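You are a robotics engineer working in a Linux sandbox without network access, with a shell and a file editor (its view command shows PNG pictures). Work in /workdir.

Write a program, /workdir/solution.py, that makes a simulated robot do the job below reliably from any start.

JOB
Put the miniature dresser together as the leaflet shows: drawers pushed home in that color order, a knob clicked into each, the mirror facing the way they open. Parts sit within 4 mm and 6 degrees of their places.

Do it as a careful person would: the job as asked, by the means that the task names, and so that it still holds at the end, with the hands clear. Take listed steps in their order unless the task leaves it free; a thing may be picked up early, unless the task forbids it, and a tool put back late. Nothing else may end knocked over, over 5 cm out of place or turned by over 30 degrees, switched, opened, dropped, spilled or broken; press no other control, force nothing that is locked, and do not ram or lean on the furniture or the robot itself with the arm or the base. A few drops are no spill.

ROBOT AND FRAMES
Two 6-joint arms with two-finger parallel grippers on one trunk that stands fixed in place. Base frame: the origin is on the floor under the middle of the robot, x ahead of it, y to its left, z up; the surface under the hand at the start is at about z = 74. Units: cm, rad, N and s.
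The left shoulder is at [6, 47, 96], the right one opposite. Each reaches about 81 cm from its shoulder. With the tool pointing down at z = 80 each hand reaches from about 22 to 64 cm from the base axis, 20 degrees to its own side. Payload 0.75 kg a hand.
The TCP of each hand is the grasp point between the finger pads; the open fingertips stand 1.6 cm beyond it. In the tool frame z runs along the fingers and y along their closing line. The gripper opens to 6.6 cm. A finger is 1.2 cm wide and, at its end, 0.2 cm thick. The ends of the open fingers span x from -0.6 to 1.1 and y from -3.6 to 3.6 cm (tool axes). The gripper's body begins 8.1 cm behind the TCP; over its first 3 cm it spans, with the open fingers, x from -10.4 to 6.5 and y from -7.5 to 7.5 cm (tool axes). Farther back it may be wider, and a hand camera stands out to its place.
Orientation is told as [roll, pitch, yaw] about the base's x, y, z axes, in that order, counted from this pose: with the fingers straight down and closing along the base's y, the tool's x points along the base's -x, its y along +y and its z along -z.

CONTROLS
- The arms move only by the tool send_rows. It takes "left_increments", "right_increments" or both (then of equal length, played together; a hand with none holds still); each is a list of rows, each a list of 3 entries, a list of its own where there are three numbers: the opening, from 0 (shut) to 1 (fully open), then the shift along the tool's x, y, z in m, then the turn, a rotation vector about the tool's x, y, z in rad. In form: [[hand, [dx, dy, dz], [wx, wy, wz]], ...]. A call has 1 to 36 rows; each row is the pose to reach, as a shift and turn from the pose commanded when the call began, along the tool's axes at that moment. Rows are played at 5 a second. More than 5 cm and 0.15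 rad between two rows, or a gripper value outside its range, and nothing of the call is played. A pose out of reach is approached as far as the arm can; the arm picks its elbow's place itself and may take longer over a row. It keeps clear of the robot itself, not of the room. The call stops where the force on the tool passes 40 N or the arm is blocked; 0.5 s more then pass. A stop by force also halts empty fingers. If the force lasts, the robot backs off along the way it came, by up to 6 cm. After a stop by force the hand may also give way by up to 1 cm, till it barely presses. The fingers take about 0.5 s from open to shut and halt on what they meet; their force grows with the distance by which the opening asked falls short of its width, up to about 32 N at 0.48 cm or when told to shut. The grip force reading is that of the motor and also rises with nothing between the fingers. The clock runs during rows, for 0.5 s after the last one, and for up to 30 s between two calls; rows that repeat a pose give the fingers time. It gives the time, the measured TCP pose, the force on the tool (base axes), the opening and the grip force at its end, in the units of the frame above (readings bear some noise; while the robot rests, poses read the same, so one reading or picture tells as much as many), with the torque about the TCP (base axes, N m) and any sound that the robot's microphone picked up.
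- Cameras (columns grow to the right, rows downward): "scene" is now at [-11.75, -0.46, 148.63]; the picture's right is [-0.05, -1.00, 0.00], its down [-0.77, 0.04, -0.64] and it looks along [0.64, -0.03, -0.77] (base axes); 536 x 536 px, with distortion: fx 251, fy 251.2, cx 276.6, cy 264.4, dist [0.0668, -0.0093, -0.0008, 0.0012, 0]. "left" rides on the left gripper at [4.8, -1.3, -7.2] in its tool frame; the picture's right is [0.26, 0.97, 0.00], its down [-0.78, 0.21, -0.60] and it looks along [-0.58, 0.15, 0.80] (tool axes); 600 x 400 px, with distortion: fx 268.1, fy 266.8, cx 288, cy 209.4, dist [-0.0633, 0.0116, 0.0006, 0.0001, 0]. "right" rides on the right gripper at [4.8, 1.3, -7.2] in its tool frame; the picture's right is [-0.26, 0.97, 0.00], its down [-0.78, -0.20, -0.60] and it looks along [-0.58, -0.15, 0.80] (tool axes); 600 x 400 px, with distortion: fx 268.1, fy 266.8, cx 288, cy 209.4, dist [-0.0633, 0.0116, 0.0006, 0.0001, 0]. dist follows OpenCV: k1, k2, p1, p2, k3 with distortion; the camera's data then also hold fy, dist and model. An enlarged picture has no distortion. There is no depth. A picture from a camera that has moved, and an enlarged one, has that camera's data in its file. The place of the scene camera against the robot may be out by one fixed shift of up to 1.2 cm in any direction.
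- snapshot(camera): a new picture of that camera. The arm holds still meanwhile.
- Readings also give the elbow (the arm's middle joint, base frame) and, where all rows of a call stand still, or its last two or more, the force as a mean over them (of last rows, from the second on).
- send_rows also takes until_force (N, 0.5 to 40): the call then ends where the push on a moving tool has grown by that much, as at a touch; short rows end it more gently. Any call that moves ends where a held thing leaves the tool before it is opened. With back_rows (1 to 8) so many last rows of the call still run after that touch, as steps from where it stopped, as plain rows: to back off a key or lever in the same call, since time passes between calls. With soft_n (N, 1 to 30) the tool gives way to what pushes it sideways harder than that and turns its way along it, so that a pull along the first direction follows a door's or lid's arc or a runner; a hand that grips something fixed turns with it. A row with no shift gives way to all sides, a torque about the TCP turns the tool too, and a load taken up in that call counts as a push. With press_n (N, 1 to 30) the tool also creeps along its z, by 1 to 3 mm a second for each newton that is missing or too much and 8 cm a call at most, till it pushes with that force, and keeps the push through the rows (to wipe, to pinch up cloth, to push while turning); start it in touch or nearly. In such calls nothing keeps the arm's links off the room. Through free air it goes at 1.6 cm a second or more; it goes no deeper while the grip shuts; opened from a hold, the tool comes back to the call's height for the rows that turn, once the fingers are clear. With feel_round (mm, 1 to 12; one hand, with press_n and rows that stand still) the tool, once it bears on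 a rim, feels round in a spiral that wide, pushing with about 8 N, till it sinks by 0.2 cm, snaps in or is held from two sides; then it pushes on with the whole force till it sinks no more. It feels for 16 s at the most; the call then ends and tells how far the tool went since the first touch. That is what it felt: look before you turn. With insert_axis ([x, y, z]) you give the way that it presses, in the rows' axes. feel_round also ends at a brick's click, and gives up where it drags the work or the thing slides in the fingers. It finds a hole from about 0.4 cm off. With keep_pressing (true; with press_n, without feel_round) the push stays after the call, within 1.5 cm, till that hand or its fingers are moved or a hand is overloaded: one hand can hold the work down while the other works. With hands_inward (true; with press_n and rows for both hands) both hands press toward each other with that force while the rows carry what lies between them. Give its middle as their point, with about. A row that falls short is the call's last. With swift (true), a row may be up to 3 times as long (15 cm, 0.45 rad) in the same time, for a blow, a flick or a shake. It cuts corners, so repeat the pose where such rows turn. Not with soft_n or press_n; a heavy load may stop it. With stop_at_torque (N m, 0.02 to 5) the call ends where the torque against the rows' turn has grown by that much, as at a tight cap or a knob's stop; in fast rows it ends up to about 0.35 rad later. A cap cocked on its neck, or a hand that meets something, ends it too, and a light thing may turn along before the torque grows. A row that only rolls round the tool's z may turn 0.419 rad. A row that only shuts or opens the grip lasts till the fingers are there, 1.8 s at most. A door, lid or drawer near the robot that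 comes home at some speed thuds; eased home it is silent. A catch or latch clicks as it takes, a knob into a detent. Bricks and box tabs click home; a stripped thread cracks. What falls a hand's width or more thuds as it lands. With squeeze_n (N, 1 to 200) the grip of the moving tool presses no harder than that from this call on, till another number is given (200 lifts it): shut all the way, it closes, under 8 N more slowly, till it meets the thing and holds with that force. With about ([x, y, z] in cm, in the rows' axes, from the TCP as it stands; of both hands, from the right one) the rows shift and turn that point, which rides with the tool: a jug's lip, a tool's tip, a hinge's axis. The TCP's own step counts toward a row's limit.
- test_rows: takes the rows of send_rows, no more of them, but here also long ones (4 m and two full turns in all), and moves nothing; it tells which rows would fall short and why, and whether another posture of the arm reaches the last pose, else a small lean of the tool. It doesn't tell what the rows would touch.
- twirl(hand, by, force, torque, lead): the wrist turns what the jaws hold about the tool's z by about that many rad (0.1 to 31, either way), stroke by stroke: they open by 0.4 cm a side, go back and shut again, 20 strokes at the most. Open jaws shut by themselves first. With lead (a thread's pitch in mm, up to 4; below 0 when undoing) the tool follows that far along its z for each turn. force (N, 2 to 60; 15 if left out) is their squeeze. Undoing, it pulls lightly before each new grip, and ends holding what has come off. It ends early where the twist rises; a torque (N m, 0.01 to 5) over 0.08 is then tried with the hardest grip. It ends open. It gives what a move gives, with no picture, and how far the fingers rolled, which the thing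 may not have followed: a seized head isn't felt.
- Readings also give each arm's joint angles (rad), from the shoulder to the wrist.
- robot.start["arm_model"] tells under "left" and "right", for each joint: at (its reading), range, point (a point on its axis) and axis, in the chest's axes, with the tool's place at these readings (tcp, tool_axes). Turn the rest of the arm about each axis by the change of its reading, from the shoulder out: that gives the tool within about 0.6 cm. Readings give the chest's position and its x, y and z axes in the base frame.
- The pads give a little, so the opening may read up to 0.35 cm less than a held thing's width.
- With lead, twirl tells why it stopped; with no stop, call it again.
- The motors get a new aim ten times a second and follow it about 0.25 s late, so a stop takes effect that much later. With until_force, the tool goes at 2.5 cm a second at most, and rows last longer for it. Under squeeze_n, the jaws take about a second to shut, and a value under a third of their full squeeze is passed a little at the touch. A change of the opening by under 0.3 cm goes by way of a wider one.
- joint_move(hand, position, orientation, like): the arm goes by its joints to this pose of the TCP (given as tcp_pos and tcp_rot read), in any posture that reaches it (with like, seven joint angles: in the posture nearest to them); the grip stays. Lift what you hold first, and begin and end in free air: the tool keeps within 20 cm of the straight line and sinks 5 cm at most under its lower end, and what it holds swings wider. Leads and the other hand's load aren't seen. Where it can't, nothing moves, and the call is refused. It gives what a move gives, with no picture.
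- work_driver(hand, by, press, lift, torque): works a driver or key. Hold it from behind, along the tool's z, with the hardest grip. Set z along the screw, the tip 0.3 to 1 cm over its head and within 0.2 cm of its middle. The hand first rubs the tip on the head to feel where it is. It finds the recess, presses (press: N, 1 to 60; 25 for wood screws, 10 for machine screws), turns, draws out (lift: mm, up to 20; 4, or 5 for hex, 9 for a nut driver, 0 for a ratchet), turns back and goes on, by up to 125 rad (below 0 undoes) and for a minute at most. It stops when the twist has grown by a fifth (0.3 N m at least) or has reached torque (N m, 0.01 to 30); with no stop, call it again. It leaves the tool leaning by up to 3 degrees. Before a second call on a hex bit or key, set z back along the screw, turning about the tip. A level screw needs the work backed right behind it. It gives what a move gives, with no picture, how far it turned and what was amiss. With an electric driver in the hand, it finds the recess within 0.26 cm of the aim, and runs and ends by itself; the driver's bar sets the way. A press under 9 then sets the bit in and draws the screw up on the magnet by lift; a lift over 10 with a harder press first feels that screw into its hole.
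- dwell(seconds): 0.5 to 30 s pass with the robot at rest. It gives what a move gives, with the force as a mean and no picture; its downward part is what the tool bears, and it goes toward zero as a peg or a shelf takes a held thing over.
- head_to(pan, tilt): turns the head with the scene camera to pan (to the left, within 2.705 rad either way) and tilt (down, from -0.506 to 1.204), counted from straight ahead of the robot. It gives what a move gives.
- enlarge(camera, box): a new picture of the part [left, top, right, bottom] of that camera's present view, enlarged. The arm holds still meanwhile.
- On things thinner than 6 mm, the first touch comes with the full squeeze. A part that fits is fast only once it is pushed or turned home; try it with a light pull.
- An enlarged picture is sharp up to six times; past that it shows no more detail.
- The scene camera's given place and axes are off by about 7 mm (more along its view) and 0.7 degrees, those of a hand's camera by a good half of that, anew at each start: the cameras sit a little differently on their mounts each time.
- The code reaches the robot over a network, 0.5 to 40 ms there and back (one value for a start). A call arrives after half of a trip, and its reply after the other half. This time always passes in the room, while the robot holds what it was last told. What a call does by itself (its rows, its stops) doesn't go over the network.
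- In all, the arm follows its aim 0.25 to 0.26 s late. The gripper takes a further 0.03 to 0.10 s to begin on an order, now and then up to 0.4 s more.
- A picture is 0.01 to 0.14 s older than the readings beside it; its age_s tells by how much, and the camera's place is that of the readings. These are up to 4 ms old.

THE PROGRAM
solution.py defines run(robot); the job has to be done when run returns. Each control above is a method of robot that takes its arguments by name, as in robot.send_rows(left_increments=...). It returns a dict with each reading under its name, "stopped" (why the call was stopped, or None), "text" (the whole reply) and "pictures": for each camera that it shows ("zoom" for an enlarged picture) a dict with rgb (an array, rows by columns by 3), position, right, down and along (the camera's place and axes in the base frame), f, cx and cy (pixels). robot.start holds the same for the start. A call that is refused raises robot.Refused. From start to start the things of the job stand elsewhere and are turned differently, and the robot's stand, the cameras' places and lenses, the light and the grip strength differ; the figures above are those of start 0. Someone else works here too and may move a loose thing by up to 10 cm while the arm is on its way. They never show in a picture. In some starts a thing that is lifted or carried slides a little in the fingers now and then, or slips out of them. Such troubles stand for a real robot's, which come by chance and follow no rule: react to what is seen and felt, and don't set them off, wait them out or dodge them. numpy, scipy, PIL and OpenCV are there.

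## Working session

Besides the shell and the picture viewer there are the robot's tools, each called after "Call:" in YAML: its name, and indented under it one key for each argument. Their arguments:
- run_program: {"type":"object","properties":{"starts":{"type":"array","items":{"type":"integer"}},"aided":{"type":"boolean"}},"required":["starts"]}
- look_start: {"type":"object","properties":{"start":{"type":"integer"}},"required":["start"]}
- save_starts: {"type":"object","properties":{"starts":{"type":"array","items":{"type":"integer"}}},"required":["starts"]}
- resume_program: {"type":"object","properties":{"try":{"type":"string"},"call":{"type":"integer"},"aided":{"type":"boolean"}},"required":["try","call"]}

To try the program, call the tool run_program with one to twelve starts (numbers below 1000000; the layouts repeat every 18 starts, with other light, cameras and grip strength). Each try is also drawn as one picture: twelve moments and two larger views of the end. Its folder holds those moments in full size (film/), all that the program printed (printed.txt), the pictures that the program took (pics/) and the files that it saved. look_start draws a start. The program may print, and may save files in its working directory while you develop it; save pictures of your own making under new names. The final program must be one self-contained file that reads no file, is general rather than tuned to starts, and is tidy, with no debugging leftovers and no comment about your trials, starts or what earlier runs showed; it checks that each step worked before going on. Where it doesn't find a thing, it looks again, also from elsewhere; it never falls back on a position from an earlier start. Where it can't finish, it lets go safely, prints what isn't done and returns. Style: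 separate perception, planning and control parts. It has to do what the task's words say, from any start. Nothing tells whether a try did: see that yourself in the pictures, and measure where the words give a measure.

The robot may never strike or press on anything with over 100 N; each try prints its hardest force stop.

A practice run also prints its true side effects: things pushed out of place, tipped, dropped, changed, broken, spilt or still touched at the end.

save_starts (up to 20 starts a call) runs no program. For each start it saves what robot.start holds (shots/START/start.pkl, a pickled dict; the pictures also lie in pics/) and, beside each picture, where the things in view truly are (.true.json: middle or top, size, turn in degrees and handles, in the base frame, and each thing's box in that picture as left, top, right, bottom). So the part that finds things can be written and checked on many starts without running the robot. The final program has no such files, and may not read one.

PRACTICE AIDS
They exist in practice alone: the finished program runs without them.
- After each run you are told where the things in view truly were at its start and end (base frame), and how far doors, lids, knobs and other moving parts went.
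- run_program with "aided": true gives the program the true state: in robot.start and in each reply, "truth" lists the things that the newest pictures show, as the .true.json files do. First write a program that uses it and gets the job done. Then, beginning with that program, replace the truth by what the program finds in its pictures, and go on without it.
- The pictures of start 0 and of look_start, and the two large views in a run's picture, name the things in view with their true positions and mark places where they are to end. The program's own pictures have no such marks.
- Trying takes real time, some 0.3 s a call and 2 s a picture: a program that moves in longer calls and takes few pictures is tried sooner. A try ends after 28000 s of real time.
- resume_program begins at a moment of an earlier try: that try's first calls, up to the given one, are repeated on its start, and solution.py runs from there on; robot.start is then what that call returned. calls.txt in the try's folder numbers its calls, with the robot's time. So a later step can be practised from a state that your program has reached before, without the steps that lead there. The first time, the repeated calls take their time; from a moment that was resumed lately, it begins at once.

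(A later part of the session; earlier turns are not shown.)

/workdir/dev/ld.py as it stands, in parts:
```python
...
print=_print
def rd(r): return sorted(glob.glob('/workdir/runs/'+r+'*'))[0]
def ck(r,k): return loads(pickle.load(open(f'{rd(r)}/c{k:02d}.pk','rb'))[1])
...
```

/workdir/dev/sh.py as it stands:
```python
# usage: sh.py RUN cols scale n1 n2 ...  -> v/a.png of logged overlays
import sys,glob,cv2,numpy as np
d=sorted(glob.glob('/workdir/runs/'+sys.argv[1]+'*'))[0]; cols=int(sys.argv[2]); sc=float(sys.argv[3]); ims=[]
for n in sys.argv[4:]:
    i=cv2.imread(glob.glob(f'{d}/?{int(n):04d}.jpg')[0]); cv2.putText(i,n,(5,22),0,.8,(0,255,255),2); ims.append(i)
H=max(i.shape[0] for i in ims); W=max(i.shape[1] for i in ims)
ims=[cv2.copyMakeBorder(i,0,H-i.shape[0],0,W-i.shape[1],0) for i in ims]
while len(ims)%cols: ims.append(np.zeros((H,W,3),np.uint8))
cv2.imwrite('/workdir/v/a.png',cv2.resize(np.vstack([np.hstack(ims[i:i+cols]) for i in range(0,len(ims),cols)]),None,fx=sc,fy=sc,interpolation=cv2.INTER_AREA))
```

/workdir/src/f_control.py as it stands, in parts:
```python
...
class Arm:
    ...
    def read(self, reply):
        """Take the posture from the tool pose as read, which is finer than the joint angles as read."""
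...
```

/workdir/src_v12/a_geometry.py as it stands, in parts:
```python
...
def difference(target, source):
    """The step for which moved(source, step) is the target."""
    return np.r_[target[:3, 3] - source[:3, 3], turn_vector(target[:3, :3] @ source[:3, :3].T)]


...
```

```bash
cd /workdir; cat > dev/t90.py <<'E'
exec(open('/workdir/dev/ld.py').read())
S,L=pickle.load(open(rd('029_start46')+'/log.pkl','rb'))
for n,name,k,r in L:
    if n in (69,70,71,72,73,99,100,101,102,606,607,608,609,628,629,630,631,653,654,655):
        rows=k.get('right_increments')
        print(n,name,{a:b for a,b in k.items() if 'incre' not in a}, None if rows is None else (len(rows),np.round(rows[0][0],2),np.round(rows[-1][1],4)), r.get('t'), r.get('right_tcp_pos'), r.get('right_ft_force'), r.get('right_gripper_width'), r.get('heard'))
        for t in r.get('truth') or []:
            if 'knob' in t['name']: print('      ',t['name'],t['centre'],t['tilt'])
E
OMP_NUM_THREADS=1 python dev/t90.py; python dev/sh.py 029_start46 2 1 69 99 606 628
```

```text
69 snapshot {'camera': 'right'} None None None None None None
       copper knob [42.1, -10.6, 75.4] 0
       copper knob [40.2, -45.4, 75.4] 0
       copper knob [46.6, -8.3, 75.4] 0
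       copper knob [30.8, -45.2, 75.4] 0
70 send_rows {} (5, np.float64(0.45), array([0.  , 0.  , 0.04])) 136.6 [41.42, -10.56, 78.14] [-7.9, -8.3, 3.8] 2.98 None
       copper knob [42.1, -10.6, 75.4] 0
       copper knob [40.2, -45.4, 75.4] 0
       copper knob [46.6, -8.3, 75.4] 0
       copper knob [30.8, -45.2, 75.4] 0
71 send_rows {'squeeze_n': 200} (1, np.float64(0.0), array([0., 0., 0.])) 137.6 [41.52, -10.37, 78.26] [-4.0, -3.1, 2.5] 0.0 None
       copper knob [44.2, -0.9, 75.4] 180
       copper knob [40.2, -45.4, 75.4] 0
       copper knob [46.6, -8.3, 75.4] 0
       copper knob [30.8, -45.2, 75.4] 0
72 joint_move {'hand': 'left', 'position': [25.894694726858113, 41.07839287356005, 110.29339854151247], 'orientation': [-0.005063144503853725, -0.009620982236175024, 0.007559816608388037], 'like': [0.28713226042166834, -0.49766429576742316, 0.0, 1.8990862599922256, 0.0020766674173829706, 1.7294935905087996, 0.29500684773446056]} None 138.3 [41.52, -10.37, 78.25] [-2.9, -1.9, 1.7] 0.0 None
       copper knob [44.2, -0.9, 75.4] 180
       copper knob [40.2, -45.4, 75.4] 0
       copper knob [46.6, -8.3, 75.4] 0
       copper knob [30.8, -45.2, 75.4] 0
73 send_rows {'squeeze_n': 200} (1, np.float64(0.45), array([0., 0., 0.])) 139.2 [41.56, -10.41, 78.24] [-3.6, -4.6, 2.9] 3.0 None
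       copper knob [44.2, -0.9, 75.4] 180
       copper knob [40.2, -45.4, 75.4] 0
       copper knob [46.6, -8.3, 75.4] 0
       copper knob [30.8, -45.2, 75.4] 0
99 snapshot {'camera': 'right'} None None None None None None
       copper knob [30.8, 49.0, 74.8] 90
       copper knob [40.2, -45.4, 75.4] 0
       copper knob [46.6, -8.3, 75.4] 0
       copper knob [30.8, -45.2, 75.4] 0
100 send_rows {} (5, np.float64(0.45), array([ 0.01, -0.  ,  0.04])) 197.5 [45.41, -8.09, 77.88] [-6.6, -9.4, 3.8] 3.0 None
       copper knob [30.8, 49.0, 74.8] 90
       copper knob [40.2, -45.4, 75.4] 0
       copper knob [46.6, -8.3, 75.4] 0
       copper knob [30.8, -45.2, 75.4] 0
101 send_rows {'squeeze_n': 200} (1, np.float64(0.0), array([0., 0., 0.])) 198.5 [45.5, -8.07, 77.97] [-7.6, -10.4, 2.3] 0.0 None
       copper knob [30.8, 49.0, 74.8] 90
       copper knob [40.2, -45.4, 75.4] 0
       copper knob [50.1, -13.5, 74.9] 90
       copper knob [30.8, -45.2, 75.4] 0
102 joint_move {'hand': 'left', 'position': [26.07463664106583, 40.90916424418034, 110.77697206675876], 'orientation': [-0.006119439103985419, -0.02703474296118702, -0.008519762041520086], 'like': [0.2961195076404348, -0.49873201232937286, 0.0, 1.8836694079032208, -0.0018220563097223188, 1.7289949370439448, 0.2872050892774268]} None 199.2 [45.51, -8.06, 77.97] [-8.0, -10.4, 3.0] 0.0 None
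       copper knob [30.8, 49.0, 74.8] 90
       copper knob [40.2, -45.4, 75.4] 0
       copper knob [50.1, -13.5, 74.9] 90
       copper knob [30.8, -45.2, 75.4] 0
606 snapshot {'camera': 'right'} None None None None None None
       copper knob [39.7, 1.6, 80.3] 90
       copper knob [48.9, -14.2, 74.8] 90
       copper knob [30.8, -45.2, 75.4] 0
607 send_rows {} (5, np.float64(0.45), array([0.  , 0.  , 0.05])) 1120.2 [31.37, -44.73, 77.87] [2.0, -0.9, 3.3] 3.02 None
       copper knob [39.7, 1.6, 80.3] 90
       copper knob [48.9, -14.2, 74.8] 90
       copper knob [30.8, -45.2, 75.4] 0
608 send_rows {'squeeze_n': 200} (1, np.float64(0.0), array([0., 0., 0.])) 1121.1 [31.33, -44.64, 77.79] [3.0, -0.1, 2.7] 0.0 thud
       copper knob [39.7, 1.6, 80.3] 90
       copper knob [48.9, -14.2, 74.8] 90
       copper knob [24.6, -33.3, 16.2] 27
609 joint_move {'hand': 'left', 'position': [25.86537437206618, 41.20417406736513, 110.22372377440188], 'orientation': [-0.00111506159525999, -0.010319831603128327, -0.0007483516748607421], 'like': [0.28545119603977115, -0.4998198353511061, 0.0, 1.902932309349997, -0.0018512313271859457, 1.7282623030749042, 0.28439744694535346]} None 1121.9 [31.32, -44.64, 77.78] [2.1, -0.7, 2.1] 0.0 thud, thud
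       copper knob [39.7, 1.6, 80.3] 90
       copper knob [48.9, -14.2, 74.8] 90
       copper knob [56.5, 38.5, 5.0] 36
628 snapshot {'camera': 'right'} None None None None None None
       copper knob [30.9, 57.2, 74.9] 90
       copper knob [39.7, 1.6, 80.3] 90
       copper knob [48.9, -14.2, 74.8] 90
       copper knob [52.0, 24.3, 0.8] 78
629 send_rows {} (5, np.float64(0.45), array([0.  , 0.  , 0.05])) 1155.8 [48.77, -14.32, 77.11] [-11.9, -7.9, 2.0] 3.0 None
       copper knob [30.9, 57.2, 74.9] 90
       copper knob [39.7, 1.6, 80.3] 90
       copper knob [48.9, -14.2, 74.8] 90
       copper knob [52.0, 24.3, 0.8] 78
630 send_rows {'squeeze_n': 200} (1, np.float64(0.0), array([0., 0., 0.])) 1156.8 [48.93, -14.19, 77.24] [-1.5, -2.5, 3.0] 0.0 None
       copper knob [30.9, 57.2, 74.9] 90
       copper knob [39.7, 1.6, 80.3] 90
       copper knob [48.9, -13.7, 74.8] 90
       copper knob [52.0, 24.3, 0.8] 78
631 joint_move {'hand': 'left', 'position': [26.061266641429338, 40.82676328424798, 110.81244850251271], 'orientation': [-0.01132893394897559, -0.027848030995756057, -0.01122759155768741], 'like': [0.2954221128255714, -0.49961320052793584, 0.0, 1.8831213158514535, 0.003106022048299034, 1.7281769894304277, 0.28456945406595596]} None 1157.5 [48.92, -14.19, 77.23] [-2.6, -2.4, 2.6] 0.0 None
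       copper knob [30.9, 57.2, 74.9] 90
       copper knob [39.7, 1.6, 80.3] 90
       copper knob [48.9, -13.7, 74.8] 90
       copper knob [52.0, 24.3, 0.8] 78
653 snapshot {'camera': 'right'} None None None None None None
       copper knob [30.9, 57.2, 74.9] 90
       copper knob [39.7, 1.6, 80.3] 90
       copper knob [48.7, -13.6, 74.9] 90
       copper knob [52.0, 24.3, 0.8] 78
654 send_rows {} (5, np.float64(0.45), array([0.  , 0.01, 0.05])) 1206.1 [48.47, -13.9, 76.98] [-3.3, -2.2, 3.7] 3.02 None
       copper knob [30.9, 57.2, 74.9] 90
       copper knob [39.7, 1.6, 80.3] 90
       copper knob [48.7, -13.6, 74.9] 90
       copper knob [52.0, 24.3, 0.8] 78
655 send_rows {'squeeze_n': 200} (1, np.float64(0.0), array([0., 0., 0.])) 1207.0 [48.59, -13.94, 77.21] [-9.6, -5.8, 5.8] 0.0 None
       copper knob [30.9, 57.2, 74.9] 90
       copper knob [39.7, 1.6, 80.3] 90
       copper knob [48.6, -13.8, 74.8] 88
       copper knob [52.0, 24.3, 0.8] 78
```

View /workdir/v/a.png

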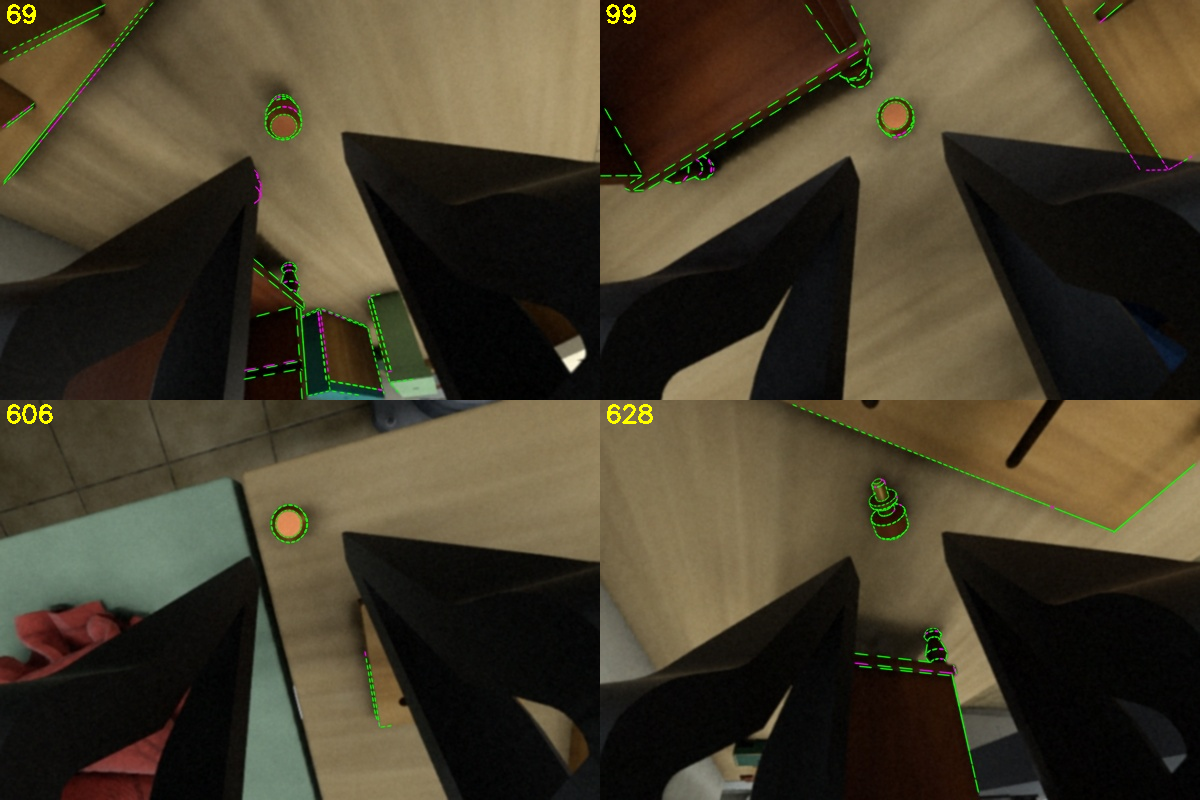

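```bash
cd /workdir; cat > dev/t91.py <<'E'
exec(open('/workdir/dev/ld.py').read())
for r in sorted(glob.glob('/workdir/runs/029_*')):
    r=r.split('/')[-1]
    j=ck(r,1)
    for arm in j.worker.arms:
        d=difference(arm.camera.local,arm.mount)
        print(r,arm.side[0],'mount corr',d[:3].round(2),np.degrees(d[3:]).round(2),'tip',arm.model.state[9:12].round(2),np.degrees(arm.model.state[12:15]).round(2))
E
OMP_NUM_THREADS=1 python dev/t91.py; cat src/b_shapes.py
```

```text
029_start36 l mount corr [-0.24 -0.3   0.03] [0.38 0.3  0.2 ] tip [ 0.03 -0.01 -0.  ] [-0.1   0.1  -0.06]
029_start36 r mount corr [-0.32 -0.32  0.51] [ 0.51 -0.21  0.16] tip [ 0.04 -0.03  0.02] [ 0.01  0.09 -0.02]
029_start41 l mount corr [ 0.01 -0.    0.55] [-0.08 -0.07 -0.23] tip [ 0.08  0.02 -0.03] [-0.12 -0.1   0.05]
029_start41 r mount corr [-0.3  -0.01 -0.54] [ 0.03  0.   -0.38] tip [ 0.02 -0.03 -0.02] [-0.18  0.29 -0.  ]
029_start42 l mount corr [ 0.51  0.01 -0.29] [-0.01 -0.22 -0.01] tip [ 0.   -0.    0.03] [0.05 0.   0.07]
029_start42 r mount corr [-0.37  0.13 -0.34] [-0.17 -0.03  0.4 ] tip [ 0.02 -0.01  0.  ] [0.08 0.19 0.09]
029_start43 l mount corr [-0.51  0.07  0.25] [ 0.09 -0.1   0.47] tip [ 0.02 -0.03  0.02] [-0.07 -0.04  0.1 ]
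029_start43 r mount corr [ 0.47 -0.25 -0.54] [0.27 0.04 0.13] tip [ 0.04 -0.03 -0.01] [0.07 0.07 0.09]
029_start45 l mount corr [ 0.5  -0.14 -0.89] [0.02 0.15 0.17] tip [ 0.1  -0.03  0.03] [0.05 0.03 0.09]
029_start45 r mount corr [-0.24  0.21  0.48] [ 0.12 -0.28 -0.22] tip [-0.   -0.01  0.02] [-0.   -0.06  0.06]
029_start46 l mount corr [ 0.68 -0.54 -0.43] [-0.14  0.13  0.44] tip [0.   0.02 0.01] [-0.25  0.12  0.05]
029_start46 r mount corr [-0.21 -0.21 -0.16] [ 0.03 -0.21 -0.16] tip [-0.16 -0.24  0.17] [-0.02  0.11 -0.05]
029_start49 l mount corr [ 0.39 -0.34 -0.12] [0.12 0.04 0.01] tip [0.01 0.   0.01] [-0.1  -0.01  0.01]
029_start49 r mount corr [ 0.06  0.31 -0.25] [-0.15 -0.    0.13] tip [ 0.01 -0.   -0.01] [0.06 0.09 0.03]
029_start50 l mount corr [-0.07  0.24 -0.02] [-0.01 -0.02 -0.13] tip [ 0.03  0.03 -0.01] [ 0.05  0.02 -0.07]
029_start50 r mount corr [-0.24 -0.12 -0.1 ] [ 0.28  0.09 -0.02] tip [-0.02  0.01 -0.01] [ 0.12  0.07 -0.01]
029_start51 l mount corr [ 0.32 -0.29 -0.24] [ 0.2   0.18 -0.03] tip [0.05 0.03 0.  ] [-0.19 -0.05 -0.01]
029_start51 r mount corr [ 0.24  0.23 -0.6 ] [-0.29 -0.07  0.08] tip [ 0.01  0.05 -0.02] [-0.02  0.16  0.04]
029_start52 l mount corr [ 0.05 -0.18  0.48] [-0.29  0.06  0.06] tip [-0.04  0.03  0.  ] [-0.19  0.07 -0.08]
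029_start52 r mount corr [ 0.21  0.28 -0.06] [-0.47 -0.18  0.29] tip [ 0.01  0.01 -0.02] [ 0.12 -0.06  0.07]
029_start53 l mount corr [-0.32  0.42  0.44] [-0.07 -0.31 -0.29] tip [ 0.02  0.01 -0.  ] [0.09 0.07 0.02]
029_start53 r mount corr [ 0.41  0.1  -0.53] [-0.41 -0.    0.64] tip [ 0.05 -0.03  0.02] [-0.01 -0.06  0.05]
029_start57 l mount corr [ 0.35 -0.34 -0.53] [ 0.19 -0.09 -0.18] tip [ 0.06  0.03 -0.01] [-0.15  0.05  0.09]
029_start57 r mount corr [ 0.71  0.07 -0.79] [ 0.24  0.03 -0.02] tip [ 0.05 -0.03 -0.02] [-0.07  0.11 -0.01]


# ======================================================================================
# Shapes of the parts
# ======================================================================================

UNKNOWN, BENCH, MAHOGANY, OAK, COPPER, CREAM, GREEN, TEAL, BLUE, ROBOT, HOLE, GLASS, STEEL = range(13)


class Piece:
    """A convex solid swept between two outlines, with its face planes and its edges."""

    def __init__(self, lower, upper, material, round_sides=False, rims=(True, True)):
        lower, upper = np.asarray(lower, float), np.asarray(upper, float)
        self.material, self.points = material, np.vstack([lower, upper])
        self.centre = self.points.mean(0)
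        self.radius = np.linalg.norm(self.points - self.centre, axis=1).max()
        after, above = np.roll(lower, -1, 0), np.roll(upper, -1, 0)
        cap = np.cross(lower - lower.mean(0), after - lower.mean(0)).sum(0)
        normals = unit(np.vstack([np.cross(above - lower, upper - after), cap, cap]))
        anchors = np.vstack([(lower + after + upper + above) / 4, lower.mean(0), upper.mean(0)])
        normals *= np.sign(((anchors - self.centre) * normals).sum(1))[:, None]
        self.normals, self.offsets = normals, (normals * anchors).sum(1)
        sides, count = normals[:-2], len(lower)
        before = np.roll(sides, 1, 0)
        smooth = (sides * before).sum(1) > (0.0 if round_sides else 0.85)
        edges = [(lower, upper, sides, before, smooth)]
        for ring, following, normal, sharp in ((lower, after, normals[-2], rims[0]), (upper, above, normals[-1], rims[1])):
            if sharp:
                edges.append((ring, following, sides, np.tile(normal, (count, 1)), np.zeros(count, bool)))
        self.edges = [np.concatenate(column) for column in zip(*edges)]


def prism(outline, axis, low, high, material, **options):
    """An outline in the two other axes (in rising order), drawn out along an axis."""
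    outline = np.asarray(outline, float)
    return Piece(np.insert(outline, axis, low, 1), np.insert(outline, axis, high, 1), material, **options)


def block(xs, ys, zs, material):
    return prism([(xs[0], ys[0]), (xs[1], ys[0]), (xs[1], ys[1]), (xs[0], ys[1])], 2, zs[0], zs[1], material)


def ellipse(a, b, centre=(0, 0), count=16):
    angles = (np.arange(count) + 0.5) * 2 * np.pi / count
    return np.c_[np.cos(angles) * a, np.sin(angles) * b] + centre


def rounded(half_x, half_y, radius, centre=(0, 0), steps=3):
    corners = [(1, 1), (-1, 1), (-1, -1), (1, -1)]
    return np.array([(sx * (half_x - radius) + radius * math.cos(a), sy * (half_y - radius) + radius * math.sin(a))
                     for k, (sx, sy) in enumerate(corners)
                     for a in (k + np.arange(steps + 1) / steps) * np.pi / 2]) + centre


def lathe(profile, material, centre=(0, 0), count=16):
    """A turned solid about a vertical axis; the profile lists (height, radius)."""
    rings = [np.insert(ellipse(r, r, centre, count), 2, z, 1) for z, r in profile]
    return [Piece(rings[k], rings[k + 1], material, round_sides=True)
            for k in range(len(rings) - 1) if profile[k + 1][0] > profile[k][0]]


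def mark(outline, axis, level, outward, material=HOLE):
    """A hole or an inlay, drawn as a film on a face."""
    return prism(outline, axis, level - 0.01 * outward, level + 0.004 * outward, material, round_sides=True, rims=(False, True))


def balance(points, centre, up):
    """The direction, near the given one, that points up when points with their weight at this centre have come to rest."""
    planes = ConvexHull(points).equations
    for _ in range(2):
        up = -planes[(planes[:, :3] @ up / (planes[:, :3] @ centre + planes[:, 3])).argmax(), :3]
    return up


class Shape:
    """The pieces that a camera sees, and the boxes (low corner, high corner) that a hand must keep off.

    A stance is a way of resting on the bench: the shape's own direction that then points up, and the
    angle after which it looks the same again when it is turned on the spot. The usual stances come first.
    """

    def __init__(self, name, pieces, boxes=None, stances=(), usual=1, paints=None, weight=None):
        self.name, self.pieces, self.usual = name, pieces, usual
        self.paints = paints or (pieces[0].material,)
        self.points = np.vstack([piece.points for piece in pieces])
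        self.low, self.high = self.points.min(0), self.points.max(0)
        self.centre, self.radius = (self.low + self.high) / 2, norm(self.high - self.low) / 2
        self.hull = self.points[ConvexHull(self.points).vertices]
        self.stances = [(balance(self.hull, self.centre if weight is None else weight, np.asarray(up, float)), period) for up, period in stances]
        self.boxes = np.array([(self.low, self.high)] if boxes is None else boxes, float)
        self.edges = [np.concatenate(column) for column in zip(*(piece.edges for piece in pieces))]


# The carcass stands on its origin; x runs across it, y toward its back.
WALL_IN, WALL_OUT, FRONT, BACK, FLOOR, CROWN = 5.42, 6.3, -4.75, 4.27, 4.28, 22.58
GROOVES, GROOVE_WIDTH = (8.8, 13.5, 18.2), 0.62
BAYS = (6.27, 10.98, 15.68, 20.38)
DOWELS = [(x, y) for x in (-5.86, 5.86) for y in (-2.85, 2.85)]
DEPTH, DRAWER_PLAY, LEG_Y, OVERHANG = 8.9, 0.5, 4.16, 0.7
BOSS_Y, BOSS_TOP, PLATE = 1.15, 2.4, 0.79
PEG, TAB = 0.79, 1.2
COLOUR_ORDER = (("cream", CREAM), ("green", GREEN), ("teal", TEAL), ("blue", BLUE))


def carcass_shape():
    pieces = [prism(rounded(6.68, 5.08, 0.3, steps=1), 2, 3.56, FLOOR, MAHOGANY),
              block((-WALL_OUT, WALL_OUT), (BACK, BACK + 0.5), (FLOOR, CROWN), OAK)]
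    cuts = [FLOOR] + [z + way * GROOVE_WIDTH / 2 for z in GROOVES for way in (-1, 1)] + [CROWN]
    leg = [(0, 0.6), (0.37, 0.75), (0.79, 0.5), (2.16, 0.91), (2.88, 0.63), (3.56, 0.89)]
    for side in (-1, 1):
        pieces.append(block((side * 5.83, side * WALL_OUT), (FRONT, BACK), (FLOOR, CROWN), MAHOGANY))
        pieces += [block((side * WALL_IN, side * 5.83), (FRONT, BACK), cuts[k:k + 2], MAHOGANY) for k in (0, 2, 4, 6)]
        for y in (-LEG_Y, LEG_Y):
            pieces += lathe(leg, MAHOGANY, (side * 5.6, y), 10)
    for spot in DOWELS:
        pieces += lathe([(CROWN, 0.31), (CROWN + 0.4, 0.31), (CROWN + 0.77, 0.14)], OAK, spot, 10)
    return Shape("carcass", pieces, [((-6.7, -5.1, 0), (6.7, 5.1, FLOOR)), ((-WALL_OUT, BACK, FLOOR), (WALL_OUT, BACK + 0.5, CROWN)),
                                     ((-WALL_OUT, FRONT, FLOOR), (-WALL_IN, BACK, CROWN + 0.5)),
                                     ((WALL_IN, FRONT, FLOOR), (WALL_OUT, BACK, CROWN + 0.5))],
                 stances=[(up, 360) for up in (Z, -Y, X, -X, Y)], paints=(MAHOGANY, OAK))


def drawer_shape(name, paint):
    """The origin is the middle of the front; the axes are those of the carcass."""
    pieces = [block((-5.3, 5.3), (0, 0.9), (-2, 2), paint), mark(ellipse(0.33, 0.33, count=12), 1, 0, -1),
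              block((-5.2, 5.2), (0.9, 8.6), (-1.99, -1.59), OAK), block((-5, 5), (8.48, DEPTH), (-1.8, 1.69), paint)]
    pieces += [block((side * 5.2, side * 4.8), (0.9, 8.6), (-1.59, 1.7), paint) for side in (-1, 1)]
    boxes = [((-5.3, 0, -2), (5.3, 0.9, 2)), ((-5.2, 0, -2), (5.2, DEPTH, -1.6)), ((-5.2, 8.5, -2), (5.2, DEPTH, 1.7)),
             ((-5.2, 0, -2), (-4.8, DEPTH, 1.7)), ((4.8, 0, -2), (5.2, DEPTH, 1.7))]
    return Shape(name, pieces, boxes, stances=[(up, 360) for up in (-Y, Z, -Z, X, -X, Y)])


def top_shape():
    pieces = [prism(rounded(7, 5.45, 0.5), 2, 0, PLATE, MAHOGANY),
              prism(rounded(3.48, 1.15, 0.45, (0, BOSS_Y)), 2, PLATE, BOSS_TOP, MAHOGANY),
              mark(rounded(1.67, 0.32, 0.3, (0, BOSS_Y)), 2, BOSS_TOP, 1)]
    pieces += [mark(ellipse(0.34, 0.34, spot, 12), 2, level, way) for spot in DOWELS for level, way in ((PLATE, 1), (0, -1))]
    return Shape("top", pieces, [((-7, -5.45, 0), (7, 5.45, PLATE)), ((-3.5, BOSS_Y - 1.15, PLATE), (3.5, BOSS_Y + 1.15, BOSS_TOP))],
                 stances=[(Z, 360), ((0, -0.3, -1), 360), (-Z, 360)])


def mirror_shape():
    """The origin is the end of the tab; the glass faces -y."""
    centre = (0, 4.63)
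    return Shape("mirror", [prism(ellipse(2.9, 3.47, centre, 32), 1, -0.355, 0.355, COPPER),
                            mark(ellipse(2.29, 2.83, centre, 32), 1, -0.355, -1, GLASS),
                            block((-2, 2), (-0.355, 0.355), (TAB, 2.0), COPPER), block((-1.5, 1.5), (-0.2, 0.2), (0, TAB), COPPER)],
                 stances=[(-Y, 360), (Y, 360)], usual=2)


def knob_shape():
    """The origin is where the peg meets the flange."""
    return Shape("knob", lathe([(-PEG, 0.195), (0.1 - PEG, 0.297), (0, 0.297)], STEEL, count=12)
                 + lathe([(0, 0.65), (0.2, 0.65), (0.41, 0.4), (0.71, 0.4), (0.91, 0.856), (1.72, 0.856), (1.97, 0.61)], COPPER, count=20),
                 stances=[(Z, 0), (-Z, 0), (X, 360)], usual=3, paints=(COPPER,), weight=1.1 * Z)


# Where the parts belong: in the carcass's frame, and for a knob in its drawer's.
SHELF_SEATS = [shift(0, BACK - DEPTH / 2, z) for z in GROOVES]
DRAWER_SEATS = [shift(0, BACK - DEPTH, z) for z in reversed(BAYS)]
TOP_SEAT, MIRROR_SEAT, KNOB_SEAT = shift(z=CROWN), shift(0, BOSS_Y + 0.1, CROWN + BOSS_TOP - TAB), spin(X, np.pi / 2)

HOLDER_HOLES, HOLDER_HEIGHT = [(x, y) for x in (-2.5, 2.5) for y in (-2.5, 2.5)], 1.2
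RACK_SLOTS, RACK_HEIGHT, SLOT_DEPTH = (-8.88, -2.88, 3.12, 9.12), 1.6, 1.4
EDGE_BEFORE_RACK, SILL_BEHIND_RACK, SILL_HEIGHT = 20.5, 14.6, 11.0

CARCASS, TOP, MIRROR, KNOB = carcass_shape(), top_shape(), mirror_shape(), knob_shape()
DRAWERS = [drawer_shape(name, paint) for name, paint in COLOUR_ORDER]
SHELF = Shape("shelf", [prism(rounded(5.75, DEPTH / 2, 0.23, steps=1), 2, -0.25, 0.25, OAK)], stances=[(Z, 180)])
RACK = Shape("rack", [block((-10.47, 10.47), (-6.6, 6.6), (0, RACK_HEIGHT), OAK)], stances=[(Z, 360)])
HOLDER = Shape("holder", [block((-4.19, 4.19), (-4.19, 4.19), (0, HOLDER_HEIGHT), OAK)]
               + [mark(ellipse(0.34, 0.34, spot, 12), 2, HOLDER_HEIGHT, 1) for spot in HOLDER_HOLES], stances=[(Z, 90)])
# The bench has its origin on its front edge, the window sill on the bench under its lip. Leaflets lean on it, left of the rack.
WORKTOP = Shape("bench", [block((0, 54), (-90, 90), (-3, 0), BENCH)], [((-3, -120, -10), (70, 120, 0))])
SILL = Shape("sill", [block((0, 16), (-100, 22), (SILL_HEIGHT - 1.2, SILL_HEIGHT), UNKNOWN)],
             [((0, -120, SILL_HEIGHT - 1.2), (30, 120, SILL_HEIGHT)), ((2, -120, 0), (30, 120, SILL_HEIGHT))])
LEAFLETS, LEAFLETS_ON_SILL = Shape("leaflets", [block((0, 15), (9.5, 120), (0, 30), UNKNOWN)]), shift(z=SILL_HEIGHT) @ spin(Y, 0.26)

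# The hand, in the tool frame. A finger's sections are (z, lowest x, highest x, inner y, outer y).
FINGER_SECTIONS = np.array([(1.59, -0.18, 0.85, 0.0, 0.1), (-2.68, -1.65, 1.67, 0.4, 2.1), (-5.5, -2.65, 2.43, 0.68, 2.74), (-8.1, -2.2, 2.4, 0.7, 2.8)])
PINCH, FINGER_TAPER = np.array([0.33, 0.0, 1.6]), 0.094


def finger_shape(side):
    rings = [[(a, side * i, z), (b, side * i, z), (b, side * o, z), (a, side * o, z)] for z, a, b, i, o in FINGER_SECTIONS]
    return Shape("finger", [Piece(rings[k], rings[k + 1], ROBOT) for k in range(len(rings) - 1)])


FINGERS = {side: finger_shape(side) for side in (-1, 1)}
PALM = Shape("palm", [prism([(-1.8, -7.7), (1.8, -7.7), (3.2, 0), (1.8, 7.7), (-1.8, 7.7), (-3.2, 0)], 2, -11.2, -8.1, ROBOT),
                      block((-3, 3), (-3, 3), (-21, -11.2), ROBOT), block((-10.6, -3), (-2.6, 2.6), (-16, -10), ROBOT)])
LENS = Shape("lens", [block((-1.3, 1.3), (-1.3, 3.0), (-2.4, -0.3), ROBOT)])
LIMB = Shape("limb", [block((-3.5, 3.5), (-3.5, 3.5), (-3, 33), ROBOT)])
```

```bash
cd /workdir; cat src/c_vision.py
```

```text
# ======================================================================================
# Perception: fitting shapes to pictures
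# ======================================================================================

class Frame:
    """A node in the tree of poses. It may carry a shape, and may be uncertain."""

    def __init__(self, local, parent=None, shape=None, name=None):
        self.local, self.parent, self.shape = np.array(local, float), parent, shape
        self.name = name or (shape.name if shape else "")

    @property
    def world(self):
        return self.local if self.parent is None else self.parent.world @ self.local

    def put(self, world):
        self.local = trued(world if self.parent is None else inverse(self.parent.world) @ world)

    def attach(self, parent):
        world = self.world
        self.parent = parent
        self.put(world)

    def under(self, other):
        return self is other or (self.parent is not None and self.parent.under(other))

    @property
    def middle(self):
        return apply(self.world, self.shape.centre) if self.shape else self.world[:3, 3]


class Obstacles:
    """The boxes of some bodies, for measuring distances (which are cut off at FAR)."""

    FAR = 8.0

    def __init__(self, bodies):
        worlds = np.array([body.world for body in bodies for _ in body.shape.boxes]).reshape(-1, 4, 4)
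        boxes = np.array([box for body in bodies for box in body.shape.boxes]).reshape(-1, 2, 3)
        self.axes, self.halves = worlds[:, :3, :3], (boxes[:, 1] - boxes[:, 0]) / 2
        self.centres = worlds[:, :3, 3] + np.einsum("bij,bj->bi", self.axes, boxes.mean(1))
        self.spans = np.einsum("bij,bj->bi", np.abs(self.axes), self.halves) + self.FAR

    def distance(self, points):
        flat = points.reshape(-1, 3)
        nearest, low, high = np.full(len(flat), self.FAR), flat.min(0), flat.max(0)
        for k in np.flatnonzero(((self.centres + self.spans > low) & (self.centres - self.spans < high)).all(1)):
            x, y, z = np.abs(self.axes[k].T @ (flat - self.centres[k]).T) - self.halves[k][:, None]
            outside = np.sqrt(np.maximum(x, 0) ** 2 + np.maximum(y, 0) ** 2 + np.maximum(z, 0) ** 2)
            nearest = np.minimum(nearest, outside + np.minimum(np.maximum(np.maximum(x, y), z), 0))
        return nearest.reshape(points.shape[:-1])


class Freedom:
    """How far a frame may be off: standard deviations along and about given axes (cm, degrees), or a covariance.

    The jumps are larger steps, in the same terms, that the frame may have made all at once.
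    """

    def __init__(self, node, shifts=0.0, turns=0.0, axes=None, pivot=None, covariance=None, jumps=()):
        self.node, self.prior, self.jumps = node, node.local.copy(), jumps
        axes = np.eye(3) if axes is None else axes[:3, :3]
        self.basis = inverse(node.world) @ pose(axes, node.middle if pivot is None else pivot)
        if covariance is None:
            self.root = np.diag(np.r_[np.broadcast_to(shifts, 3), np.radians(np.broadcast_to(turns, 3))])
        else:
            self.root = np.linalg.cholesky(covariance)
        self.value = np.zeros(6)

    def stepped(self, step):
        return trued(self.prior @ self.basis @ pose(turn(step[3:]), step[:3]) @ inverse(self.basis))

    def widened(self, factor, jump=None):
        """A wider freedom, about the same pose or about where a jump leads."""
        wider = copy.copy(self)
        wider.root = factor * self.root
        if jump is not None:
            wider.prior = self.stepped(np.r_[jump[:3], np.radians(jump[3:])])
        wider.set(np.zeros(6))
        return wider

    def set(self, value):
        self.value = value
        self.node.local = self.stepped(self.root @ value)

    def motion(self, points):
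        """How points riding on the frame move with each of the six values: (n, 6, 3)."""
        here = self.node.world @ self.basis
        axes = (here[:3, :3] @ turn(-self.root[3:] @ self.value)).T
        out = np.empty((len(points), 6, 3))
        out[:, :3] = axes
        out[:, 3:] = np.cross(axes[None], (points - here[:3, 3])[:, None])
        return self.root.T @ out


class View:
    """A picture without distortion, and the camera frame that it was taken from."""

    def __init__(self, picture, camera, palette=None):
        self.camera, self.palette = camera, palette
        self.f, self.centre = float(picture["f"]), np.array([picture["cx"], picture["cy"]], float) - 0.5
        rgb = np.asarray(picture["rgb"])
        self.size = np.array(rgb.shape[1::-1])
        if picture.get("dist") is not None:
            lens = np.array([[self.f, 0, self.centre[0]], [0, picture.get("fy", self.f), self.centre[1]], [0, 0, 1]])
            ideal = lens.copy()
            ideal[1, 1] = self.f
            maps = cv2.initUndistortRectifyMap(lens, np.asarray(picture["dist"], float), None, ideal, rgb.shape[1::-1], cv2.CV_32FC1)
            rgb = cv2.remap(rgb, *maps, cv2.INTER_LINEAR, borderMode=cv2.BORDER_REPLICATE)
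        self.image = cv2.GaussianBlur(rgb.astype(np.float32), (0, 0), 0.7)
        self.maps = {}

    def project(self, points):
        local = apply(inverse(self.camera.world), points)
        depth = np.maximum(local[..., 2], 0.5)
        return local[..., :2] / depth[..., None] * self.f + self.centre, local[..., 2]

    def rays(self, pixels):
        pixels = np.atleast_2d(pixels)
        return unit(np.c_[(pixels - self.centre) / self.f, np.ones(len(pixels))]) @ self.camera.world[:3, :3].T

    def on_level(self, pixels, height):
        eye, rays = self.camera.world[:3, 3], self.rays(pixels)
        return eye + rays * ((height - eye[2]) / np.minimum(rays[:, 2], -1e-3))[:, None]

    def inside(self, pixels, margin=3):
        return ((pixels > margin) & (pixels < self.size - 1 - margin)).all(-1)

    def sample(self, pixels):
        flat = np.asarray(pixels, np.float32).reshape(len(pixels), -1, 2)
        out = cv2.remap(self.image, flat, None, cv2.INTER_LINEAR, borderMode=cv2.BORDER_REPLICATE)
        return out.reshape(np.shape(pixels)[:-1] + (3,))

    def small(self, stride):
        if stride not in self.maps:
            width, height = self.size // stride
            self.maps[stride] = cv2.resize(self.image[:height * stride, :width * stride], (width, height), interpolation=cv2.INTER_AREA)
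        return self.maps[stride]

    def edge_map(self, stride, bearing):
        """Coarse map of the edges whose normal points along one of eight bearings."""
        if (stride, "edge", 0) not in self.maps:
            image = self.small(stride)
            level = cv2.blur(image.mean(2), (3, 3))[..., None] + 12
            layers = np.dstack([image / 1.0, unit(image + 6).astype(np.float32)])
            gain = np.dstack([1 / level] * 3 + [np.full_like(level, 2.0)] * 3)
            gx, gy = (np.dstack([cv2.Sobel(layers[..., k:k + 3], cv2.CV_32F, a, b) for k in (0, 3)]) * gain / 4 for a, b in ((1, 0), (0, 1)))
            xx, yy, xy = (gx * gx).sum(2), (gy * gy).sum(2), (gx * gy).sum(2)
            size = np.sqrt(xx + yy)
            strength = size ** 2 / (size ** 2 + 0.25 ** 2)
            for k in range(8):
                angle = k * np.pi / 4
                aligned = ((xx - yy) * math.cos(angle) + 2 * xy * math.sin(angle)) / (xx + yy + 1e-9)
                self.maps[stride, "edge", k] = cv2.GaussianBlur(strength * np.maximum(aligned, 0) ** 2, (0, 0), 0.7)
        return self.maps[stride, "edge", bearing]

    def material_map(self, stride, material):
        if (stride, material) not in self.maps:
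            self.maps[stride, material] = self.palette.likeness(self.small(stride), material).astype(np.float32)
        return self.maps[stride, material]


def cast(eye, rays, bodies):
    """First hit of each ray: distance, index of the body (-1 for none), material and surface normal."""
    count = len(rays)
    distance, owner = np.full(count, 1e4), np.full(count, -1)
    material, normal = np.zeros(count, int), np.zeros((count, 3))

    def near(start, ways, centre, radius):
        to_centre = centre - start
        along = ways @ to_centre
        return np.flatnonzero((to_centre @ to_centre - along * along < radius * radius) & (along > -radius))

    for index, body in enumerate(bodies):
        world, shape = body.world, body.shape
        chosen = near(eye, rays, apply(world, shape.centre), shape.radius)
        if not len(chosen):
            continue
        start, ways = (eye - world[:3, 3]) @ world[:3, :3], rays[chosen] @ world[:3, :3]
        for piece in shape.pieces:
            some = near(start, ways, piece.centre, piece.radius)
            if not len(some):
                continue
            slope = ways[some] @ piece.normals.T
            crossing = (piece.offsets - piece.normals @ start) / np.where(slope == 0, 1e-12, slope)
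            entries = np.where(slope < 0, crossing, -1e9)
            face, entry = entries.argmax(1), entries.max(1)
            hit = (entry < np.where(slope >= 0, crossing, 1e9).min(1)) & (entry > 0) & (entry < distance[chosen[some]])
            ids = chosen[some[hit]]
            distance[ids], owner[ids], material[ids] = entry[hit], index, piece.material
            normal[ids] = piece.normals[face[hit]] @ world[:3, :3].T
    return distance, owner, material, normal


def lit(colours):
    """How much can be told from pixels of these colours: little where they are nearly black."""
    return np.clip((colours.max(-1) - 12) / 16, 0.2, 1)


class Outline:
    """The edges of one body that a view should show, as short strokes with the materials on their sides."""

    def __init__(self, view, body, scenery, budget=220, margin=4):
        self.view, self.body = view, body
        world, eye = body.world, view.camera.world[:3, 3]
        start, end, normal_a, normal_b, smooth = body.shape.edges
        to_eye = apply(inverse(world), eye) - start
        front_a, front_b = (to_eye * normal_a).sum(1) > 0, (to_eye * normal_b).sum(1) > 0
        ids = np.flatnonzero(np.where(smooth, front_a != front_b, front_a | front_b))
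        (a, depth_a), (b, depth_b) = view.project(apply(world, start[ids])), view.project(apply(world, end[ids]))
        length = np.minimum(np.linalg.norm(b - a, axis=1), 2000) * (np.minimum(depth_a, depth_b) > 1)
        spacing = float(np.clip(length.sum() / (3 * budget), 7, 22))
        counts = np.where(length > 1, np.ceil(length / spacing), 0).astype(int)
        edge = np.repeat(np.arange(len(ids)), counts)
        share = (np.arange(len(edge)) - np.repeat(np.cumsum(counts) - counts, counts) + 0.5) / counts[edge]
        self.edge, self.share = ids[edge], share
        self.points = start[self.edge] + share[:, None] * (end - start)[self.edge]
        self.pixels = view.project(apply(world, self.points))[0]
        self.across = unit((b - a)[edge][:, ::-1] * (1, -1))
        self.length = (length / np.maximum(counts, 1))[edge]
        self.weight = np.minimum(self.length / 8, 1)
        self.sides = np.zeros((len(edge), 2), int)
        self.own = np.zeros((len(edge), 2), bool)
        self.keep(view.inside(self.pixels, margin))
        if len(self.edge):
            self.sort_out([body] + [other for other in scenery if other is not body], eye)

    def keep(self, mask):
        for name in ("edge", "share", "points", "pixels", "across", "length", "weight", "sides", "own"):
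            setattr(self, name, getattr(self, name)[mask])

    def sort_out(self, bodies, eye):
        """Drop hidden strokes and those with the same surface on both sides."""
        count = len(self.edge)
        pixels = np.vstack([self.pixels, self.pixels - 1.5 * self.across, self.pixels + 1.5 * self.across])
        rays = self.view.rays(pixels)
        distance, owner, material, normal = (np.reshape(v, (3, count) + v.shape[1:]) for v in cast(eye, rays, bodies))
        spots = eye + rays.reshape(3, count, 3) * distance[..., None]
        reach = np.linalg.norm(apply(self.body.world, self.points) - eye, axis=1)
        step = np.abs(((spots[2] - spots[1]) * normal[1]).sum(1))
        contrast = np.select([material[1] != material[2], (normal[1] * normal[2]).sum(1) < 0.88, step > 0.2], [1.0, 0.6, 0.4], 0.0)
        self.weight, self.sides, self.own = self.weight * contrast, material[1:].T, owner[1:].T == 0
        robot_sides = int(self.body.shape.paints == (ROBOT,))
        self.keep((distance[0] > reach - 0.06) & self.own.any(1) & (contrast > 0) & ((self.sides == ROBOT).sum(1) == robot_sides))

    def measure(self, reach):
        """Find the edges in the picture within reach (pixels) across each stroke."""
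        steps = np.arange(-reach - 4, reach + 5)
        along = self.across[:, ::-1] * (1, -1) * np.minimum(self.length, 14)[:, None]
        grid = (self.pixels[:, None, None] + along[:, None, None] * np.linspace(-0.4, 0.4, 5)[None, :, None, None]
                + self.across[:, None, None] * steps[None, None, :, None])
        profile = self.view.sample(grid).mean(1)
        slope = profile[:, 2:] - profile[:, :-2]
        size = np.linalg.norm(slope, axis=2)
        left, middle, right = size[:, 2:-4], size[:, 3:-3], size[:, 4:-2]
        before, after = profile[:, 2:-6], profile[:, 6:-2]
        level = (before + after).mean(2) / 2 + 12
        self.lit = lit(profile[:, reach:reach + 9].max(1))
        tint = np.linalg.norm(unit(before + 6) - unit(after + 6), axis=2)
        contrast = middle / level + 1.5 * tint
        strength = np.where((middle >= left) & (middle > right) & (middle > 1.5), contrast / (contrast + 0.15), 0)
        if self.view.palette is not None:
            for side, colours in enumerate((before, after)):
                likeness = self.view.palette.likeness(colours, self.sides[:, side, None], 2.5)
                floor = np.where(self.own[:, side], 0.15, 0.5)[:, None]
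                strength = strength * (floor + (1 - floor) * likeness)
        best = np.argsort(-strength, axis=1)[:, :max(3, min(10, reach // 2))]
        rows = np.arange(len(best))[:, None]
        bend = np.minimum((left - 2 * middle + right)[rows, best], -1e-6)
        self.found = best - reach + np.clip(0.5 * (left - right)[rows, best] / bend, -0.5, 0.5)
        self.strength = strength[rows, best]

    def flow(self, freedoms):
        """Pixel motion of each stroke with each value of the freedoms: (n, 6 per freedom, 2)."""
        points, camera = apply(self.body.world, self.points), self.view.camera.world
        local = apply(inverse(camera), points)
        out = np.zeros((len(points), 6 * len(freedoms), 2))
        for k, freedom in enumerate(freedoms):
            sign = int(self.body.under(freedom.node)) - int(self.view.camera.under(freedom.node))
            if sign:
                motion = freedom.motion(points) @ camera[:3, :3] * sign
                out[:, 6 * k:6 * k + 6] = (motion[..., :2] - motion[..., 2:] * (local[:, :2] / local[:, 2:])[:, None]) \
                    * (self.view.f / local[:, 2])[:, None, None]
        return out


def sweep(outlines, reach, stride, count=1):
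    """The best pixel shifts, within reach, of outlines in one view: a list of (score, shift)."""
    view, span = outlines[0].view, int(reach / stride) + 1
    total, weight_sum = np.zeros((2 * span + 1, 2 * span + 1), np.float32), 0.0
    padded = {}

    def window(key, pixel):
        if key not in padded:
            layer = view.edge_map(stride, key[1]) if isinstance(key, tuple) else view.material_map(stride, key)
            padded[key] = np.pad(layer, span + 8, constant_values=0.2)
        column, row = (np.floor((pixel + 0.5) / stride).astype(int) + 8)
        return padded[key][row:row + 2 * span + 1, column:column + 2 * span + 1]

    for o in outlines:
        bearings = np.rint(np.arctan2(o.across[:, 1], o.across[:, 0]) * 8 / np.pi).astype(int) % 8
        for pixel, across, weight, sides, own, bearing in zip(o.pixels, o.across, o.weight, o.sides, o.own, bearings):
            layer = window(("edge", bearing), pixel)
            if view.palette is not None:
                for material, mine, way in zip(sides, own, (-1, 1)):
                    offset = across * way * (1 + 0.8 * stride)
                    if mine and material != HOLE:
                        layer = layer + 0.5 * window(material, pixel + offset) / own.sum()
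                        if sides[0] != sides[1]:
                            layer = layer - 0.3 * window(material, pixel - offset) / own.sum()
            total += weight * layer
            weight_sum += weight
    total /= weight_sum
    rows, columns = np.nonzero(total == cv2.dilate(total, np.ones((5, 5), np.uint8)))
    shifts = (np.c_[columns, rows] - span) * stride
    scores = total[rows, columns] - 0.06 * (shifts ** 2).sum(1) / reach ** 2
    return [(float(scores[k]), shifts[k]) for k in np.argsort(-scores)[:count]]


class Fit:
    """Moves the free frames till the outlines of the given bodies lie on the edges in the views."""

    def __init__(self, views, bodies, freedoms, scenery):
        self.views, self.bodies, self.freedoms, self.scenery = views, bodies, freedoms, scenery
        self.outlines, self.covariance = [], np.eye(6 * len(freedoms))

    @property
    def values(self):
        return np.concatenate([freedom.value for freedom in self.freedoms])

    def set(self, values):
        for freedom, value in zip(self.freedoms, values.reshape(-1, 6)):
            freedom.set(value)

    def linearise(self, reach, redraw=True):
        if redraw:
            outlines = (Outline(view, body, self.scenery) for view in self.views for body in self.bodies)
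            self.outlines = [outline for outline in outlines if len(outline.edge) > 3]
        for outline in self.outlines:
            outline.pixels = outline.view.project(apply(outline.body.world, outline.points))[0]
            outline.measure(reach)
        if not self.outlines:
            return False
        self.slopes = np.vstack([np.einsum("ndk,nk->nd", o.flow(self.freedoms), o.across) for o in self.outlines])
        self.found, self.strength, self.weight = (np.concatenate([getattr(o, name) for o in self.outlines])
                                                  for name in ("found", "strength", "weight"))
        return True

    def support(self, steps, blur):
        """How well each edge found suits its stroke after each of these steps: (steps, strokes, edges)."""
        miss = self.found - (steps @ self.slopes.T)[..., None]
        return self.strength * np.exp(-0.5 * np.minimum((miss / blur) ** 2, 50)), miss

    def climb(self, steps, blurs):
        """Expectation and maximisation from each starting step, with ever sharper matching."""
        start = self.values
        for blur in blurs:
            support, miss = self.support(steps, blur)
            support = support ** 2
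            total = support.sum(2)
            pull = (support * miss).sum(2) / (total + 1e-9)
            weight = 0.3 * self.weight * total / (total + 0.04) / blur ** 2
            information = np.einsum("hn,ni,nj->hij", weight, self.slopes, self.slopes, optimize=True) + np.eye(len(start))
            steps = steps + np.linalg.solve(information, ((weight * pull) @ self.slopes - start - steps)[..., None])[..., 0]
        scores = self.support(steps, blurs[-1])[0].max(2) @ self.weight - 0.5 * ((start + steps) ** 2).sum(1)
        best = scores.argmax()
        self.covariance, self.score = np.linalg.inv(information[best]), scores[best]
        return steps[best]

    def search(self, reach, random, tries=1500):
        """One round that tries many steps of up to about reach pixels."""
        if not self.linearise(reach):
            return
        grip = (self.slopes.T * self.weight) @ self.slopes / self.weight.sum()
        spread = np.linalg.inv(np.eye(len(grip)) + grip * (4.0 / reach) ** 2)
        steps = random.standard_normal((tries, len(grip))) @ np.linalg.cholesky(spread).T * random.uniform(0.2, 1.3, (tries, 1))
        blur, grid = max(1.5, reach / 7), np.arange(-reach - 1, reach + 2)
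        table = (self.strength[:, None] * np.exp(-0.5 * ((self.found[:, None] - grid[:, None]) / blur) ** 2)).max(2)
        table[:, [0, -1]] = 0
        cells = np.clip(np.rint(steps @ self.slopes.T).astype(int) + reach + 1, 0, len(grid) - 1)
        scores = table[np.arange(len(table)), cells] @ self.weight - 0.5 * ((self.values + steps) ** 2).sum(1)
        starts = np.vstack([0 * steps[:1], steps[np.argsort(-scores)[:9]]])
        self.set(self.values + self.climb(starts, np.geomspace(blur * 1.3, 1.1, 7)))

    def polish(self, redraw=True):
        if self.linearise(4, redraw):
            self.set(self.values + self.climb(np.zeros((1, 6 * len(self.freedoms))), (1.5, 1.2, 1.0, 0.8, 0.8)))
        return self

    def slide(self, outlines, pixel_shift):
        """Take the likeliest step that moves these outlines by so many pixels."""
        flow = np.concatenate([o.flow(self.freedoms) for o in outlines])
        grip = np.einsum("nik,njk->ij", flow, flow) / len(flow) / 4
        pull = flow.mean(0) @ pixel_shift / 4
        self.set(self.values + np.linalg.solve(grip + np.eye(len(grip)), pull))

    def locate(self, view, reach, stride=3, count=3, reaches=(14, 7)):
        """Sweep one view for the bodies, fit from each likely place and keep the best fit."""
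        outlines = [o for o in (Outline(view, body, self.scenery, 120) for body in self.bodies) if len(o.edge) > 3]
        start, best = self.values, None
        peaks = sweep(outlines, reach, stride, count) if outlines else []
        for score, pixel_shift in peaks:
            if score > 0.75 * peaks[0][0]:
                self.set(start)
                self.slide(outlines, pixel_shift)
                quality = self.run(reaches).match()[0] - 0.003 * (self.values ** 2).sum()
                if best is None or quality > best[0]:
                    best = (quality, self.values, self.outlines, self.covariance)
        if best is not None:
            self.set(best[1])
            self.outlines, self.covariance = best[2:]
        return self

    def solve(self):
        """Fit with as wide a search as the freedoms call for."""
        if self.linearise(4):
            spread = np.percentile(np.linalg.norm(self.slopes, axis=1), 75)
            reach = int(np.clip(2.5 * spread, 5, 26))
            if spread > 12:
                self.locate(self.views[0], 3 * spread, int(np.clip(spread / 5, 3, 8)), 4, (26, 12, 6))
            else:
                self.run((reach, reach // 2) if reach > 9 else (reach,))
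        return self

    def restart(self, count, reaches):
        """Fit from several starting points that the freedoms allow, and keep the best fit."""
        random, results = np.random.default_rng(0), []
        for k in range(count):
            self.set(random.standard_normal(len(self.values)) * (k > 0))
            results.append((self.run(reaches).match()[0] - 0.003 * (self.values ** 2).sum(), self.values))
        self.set(max(results, key=lambda result: result[0])[1])
        return self.run(())

    def run(self, reaches=(16, 8)):
        random = np.random.default_rng(0)
        for reach in reaches:
            self.search(reach, random)
        return self.polish()

    def match(self, body=None, view=None):
        """The share of the expected edges that are seen in place, and how many strokes were looked for."""
        seen = total = 0.0
        for o in self.outlines:
            if body in (None, o.body) and view in (None, o.view):
                miss = o.found - ((o.view.project(apply(o.body.world, o.points))[0] - o.pixels) * o.across).sum(1)[:, None]
                seen += (np.minimum(o.strength / 0.5, 1) * np.exp(-0.5 * (miss / 1.2) ** 2)).max(1) @ (o.weight * o.lit)
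                total += o.weight @ o.lit
        return seen / max(total, 1e-6), total
```

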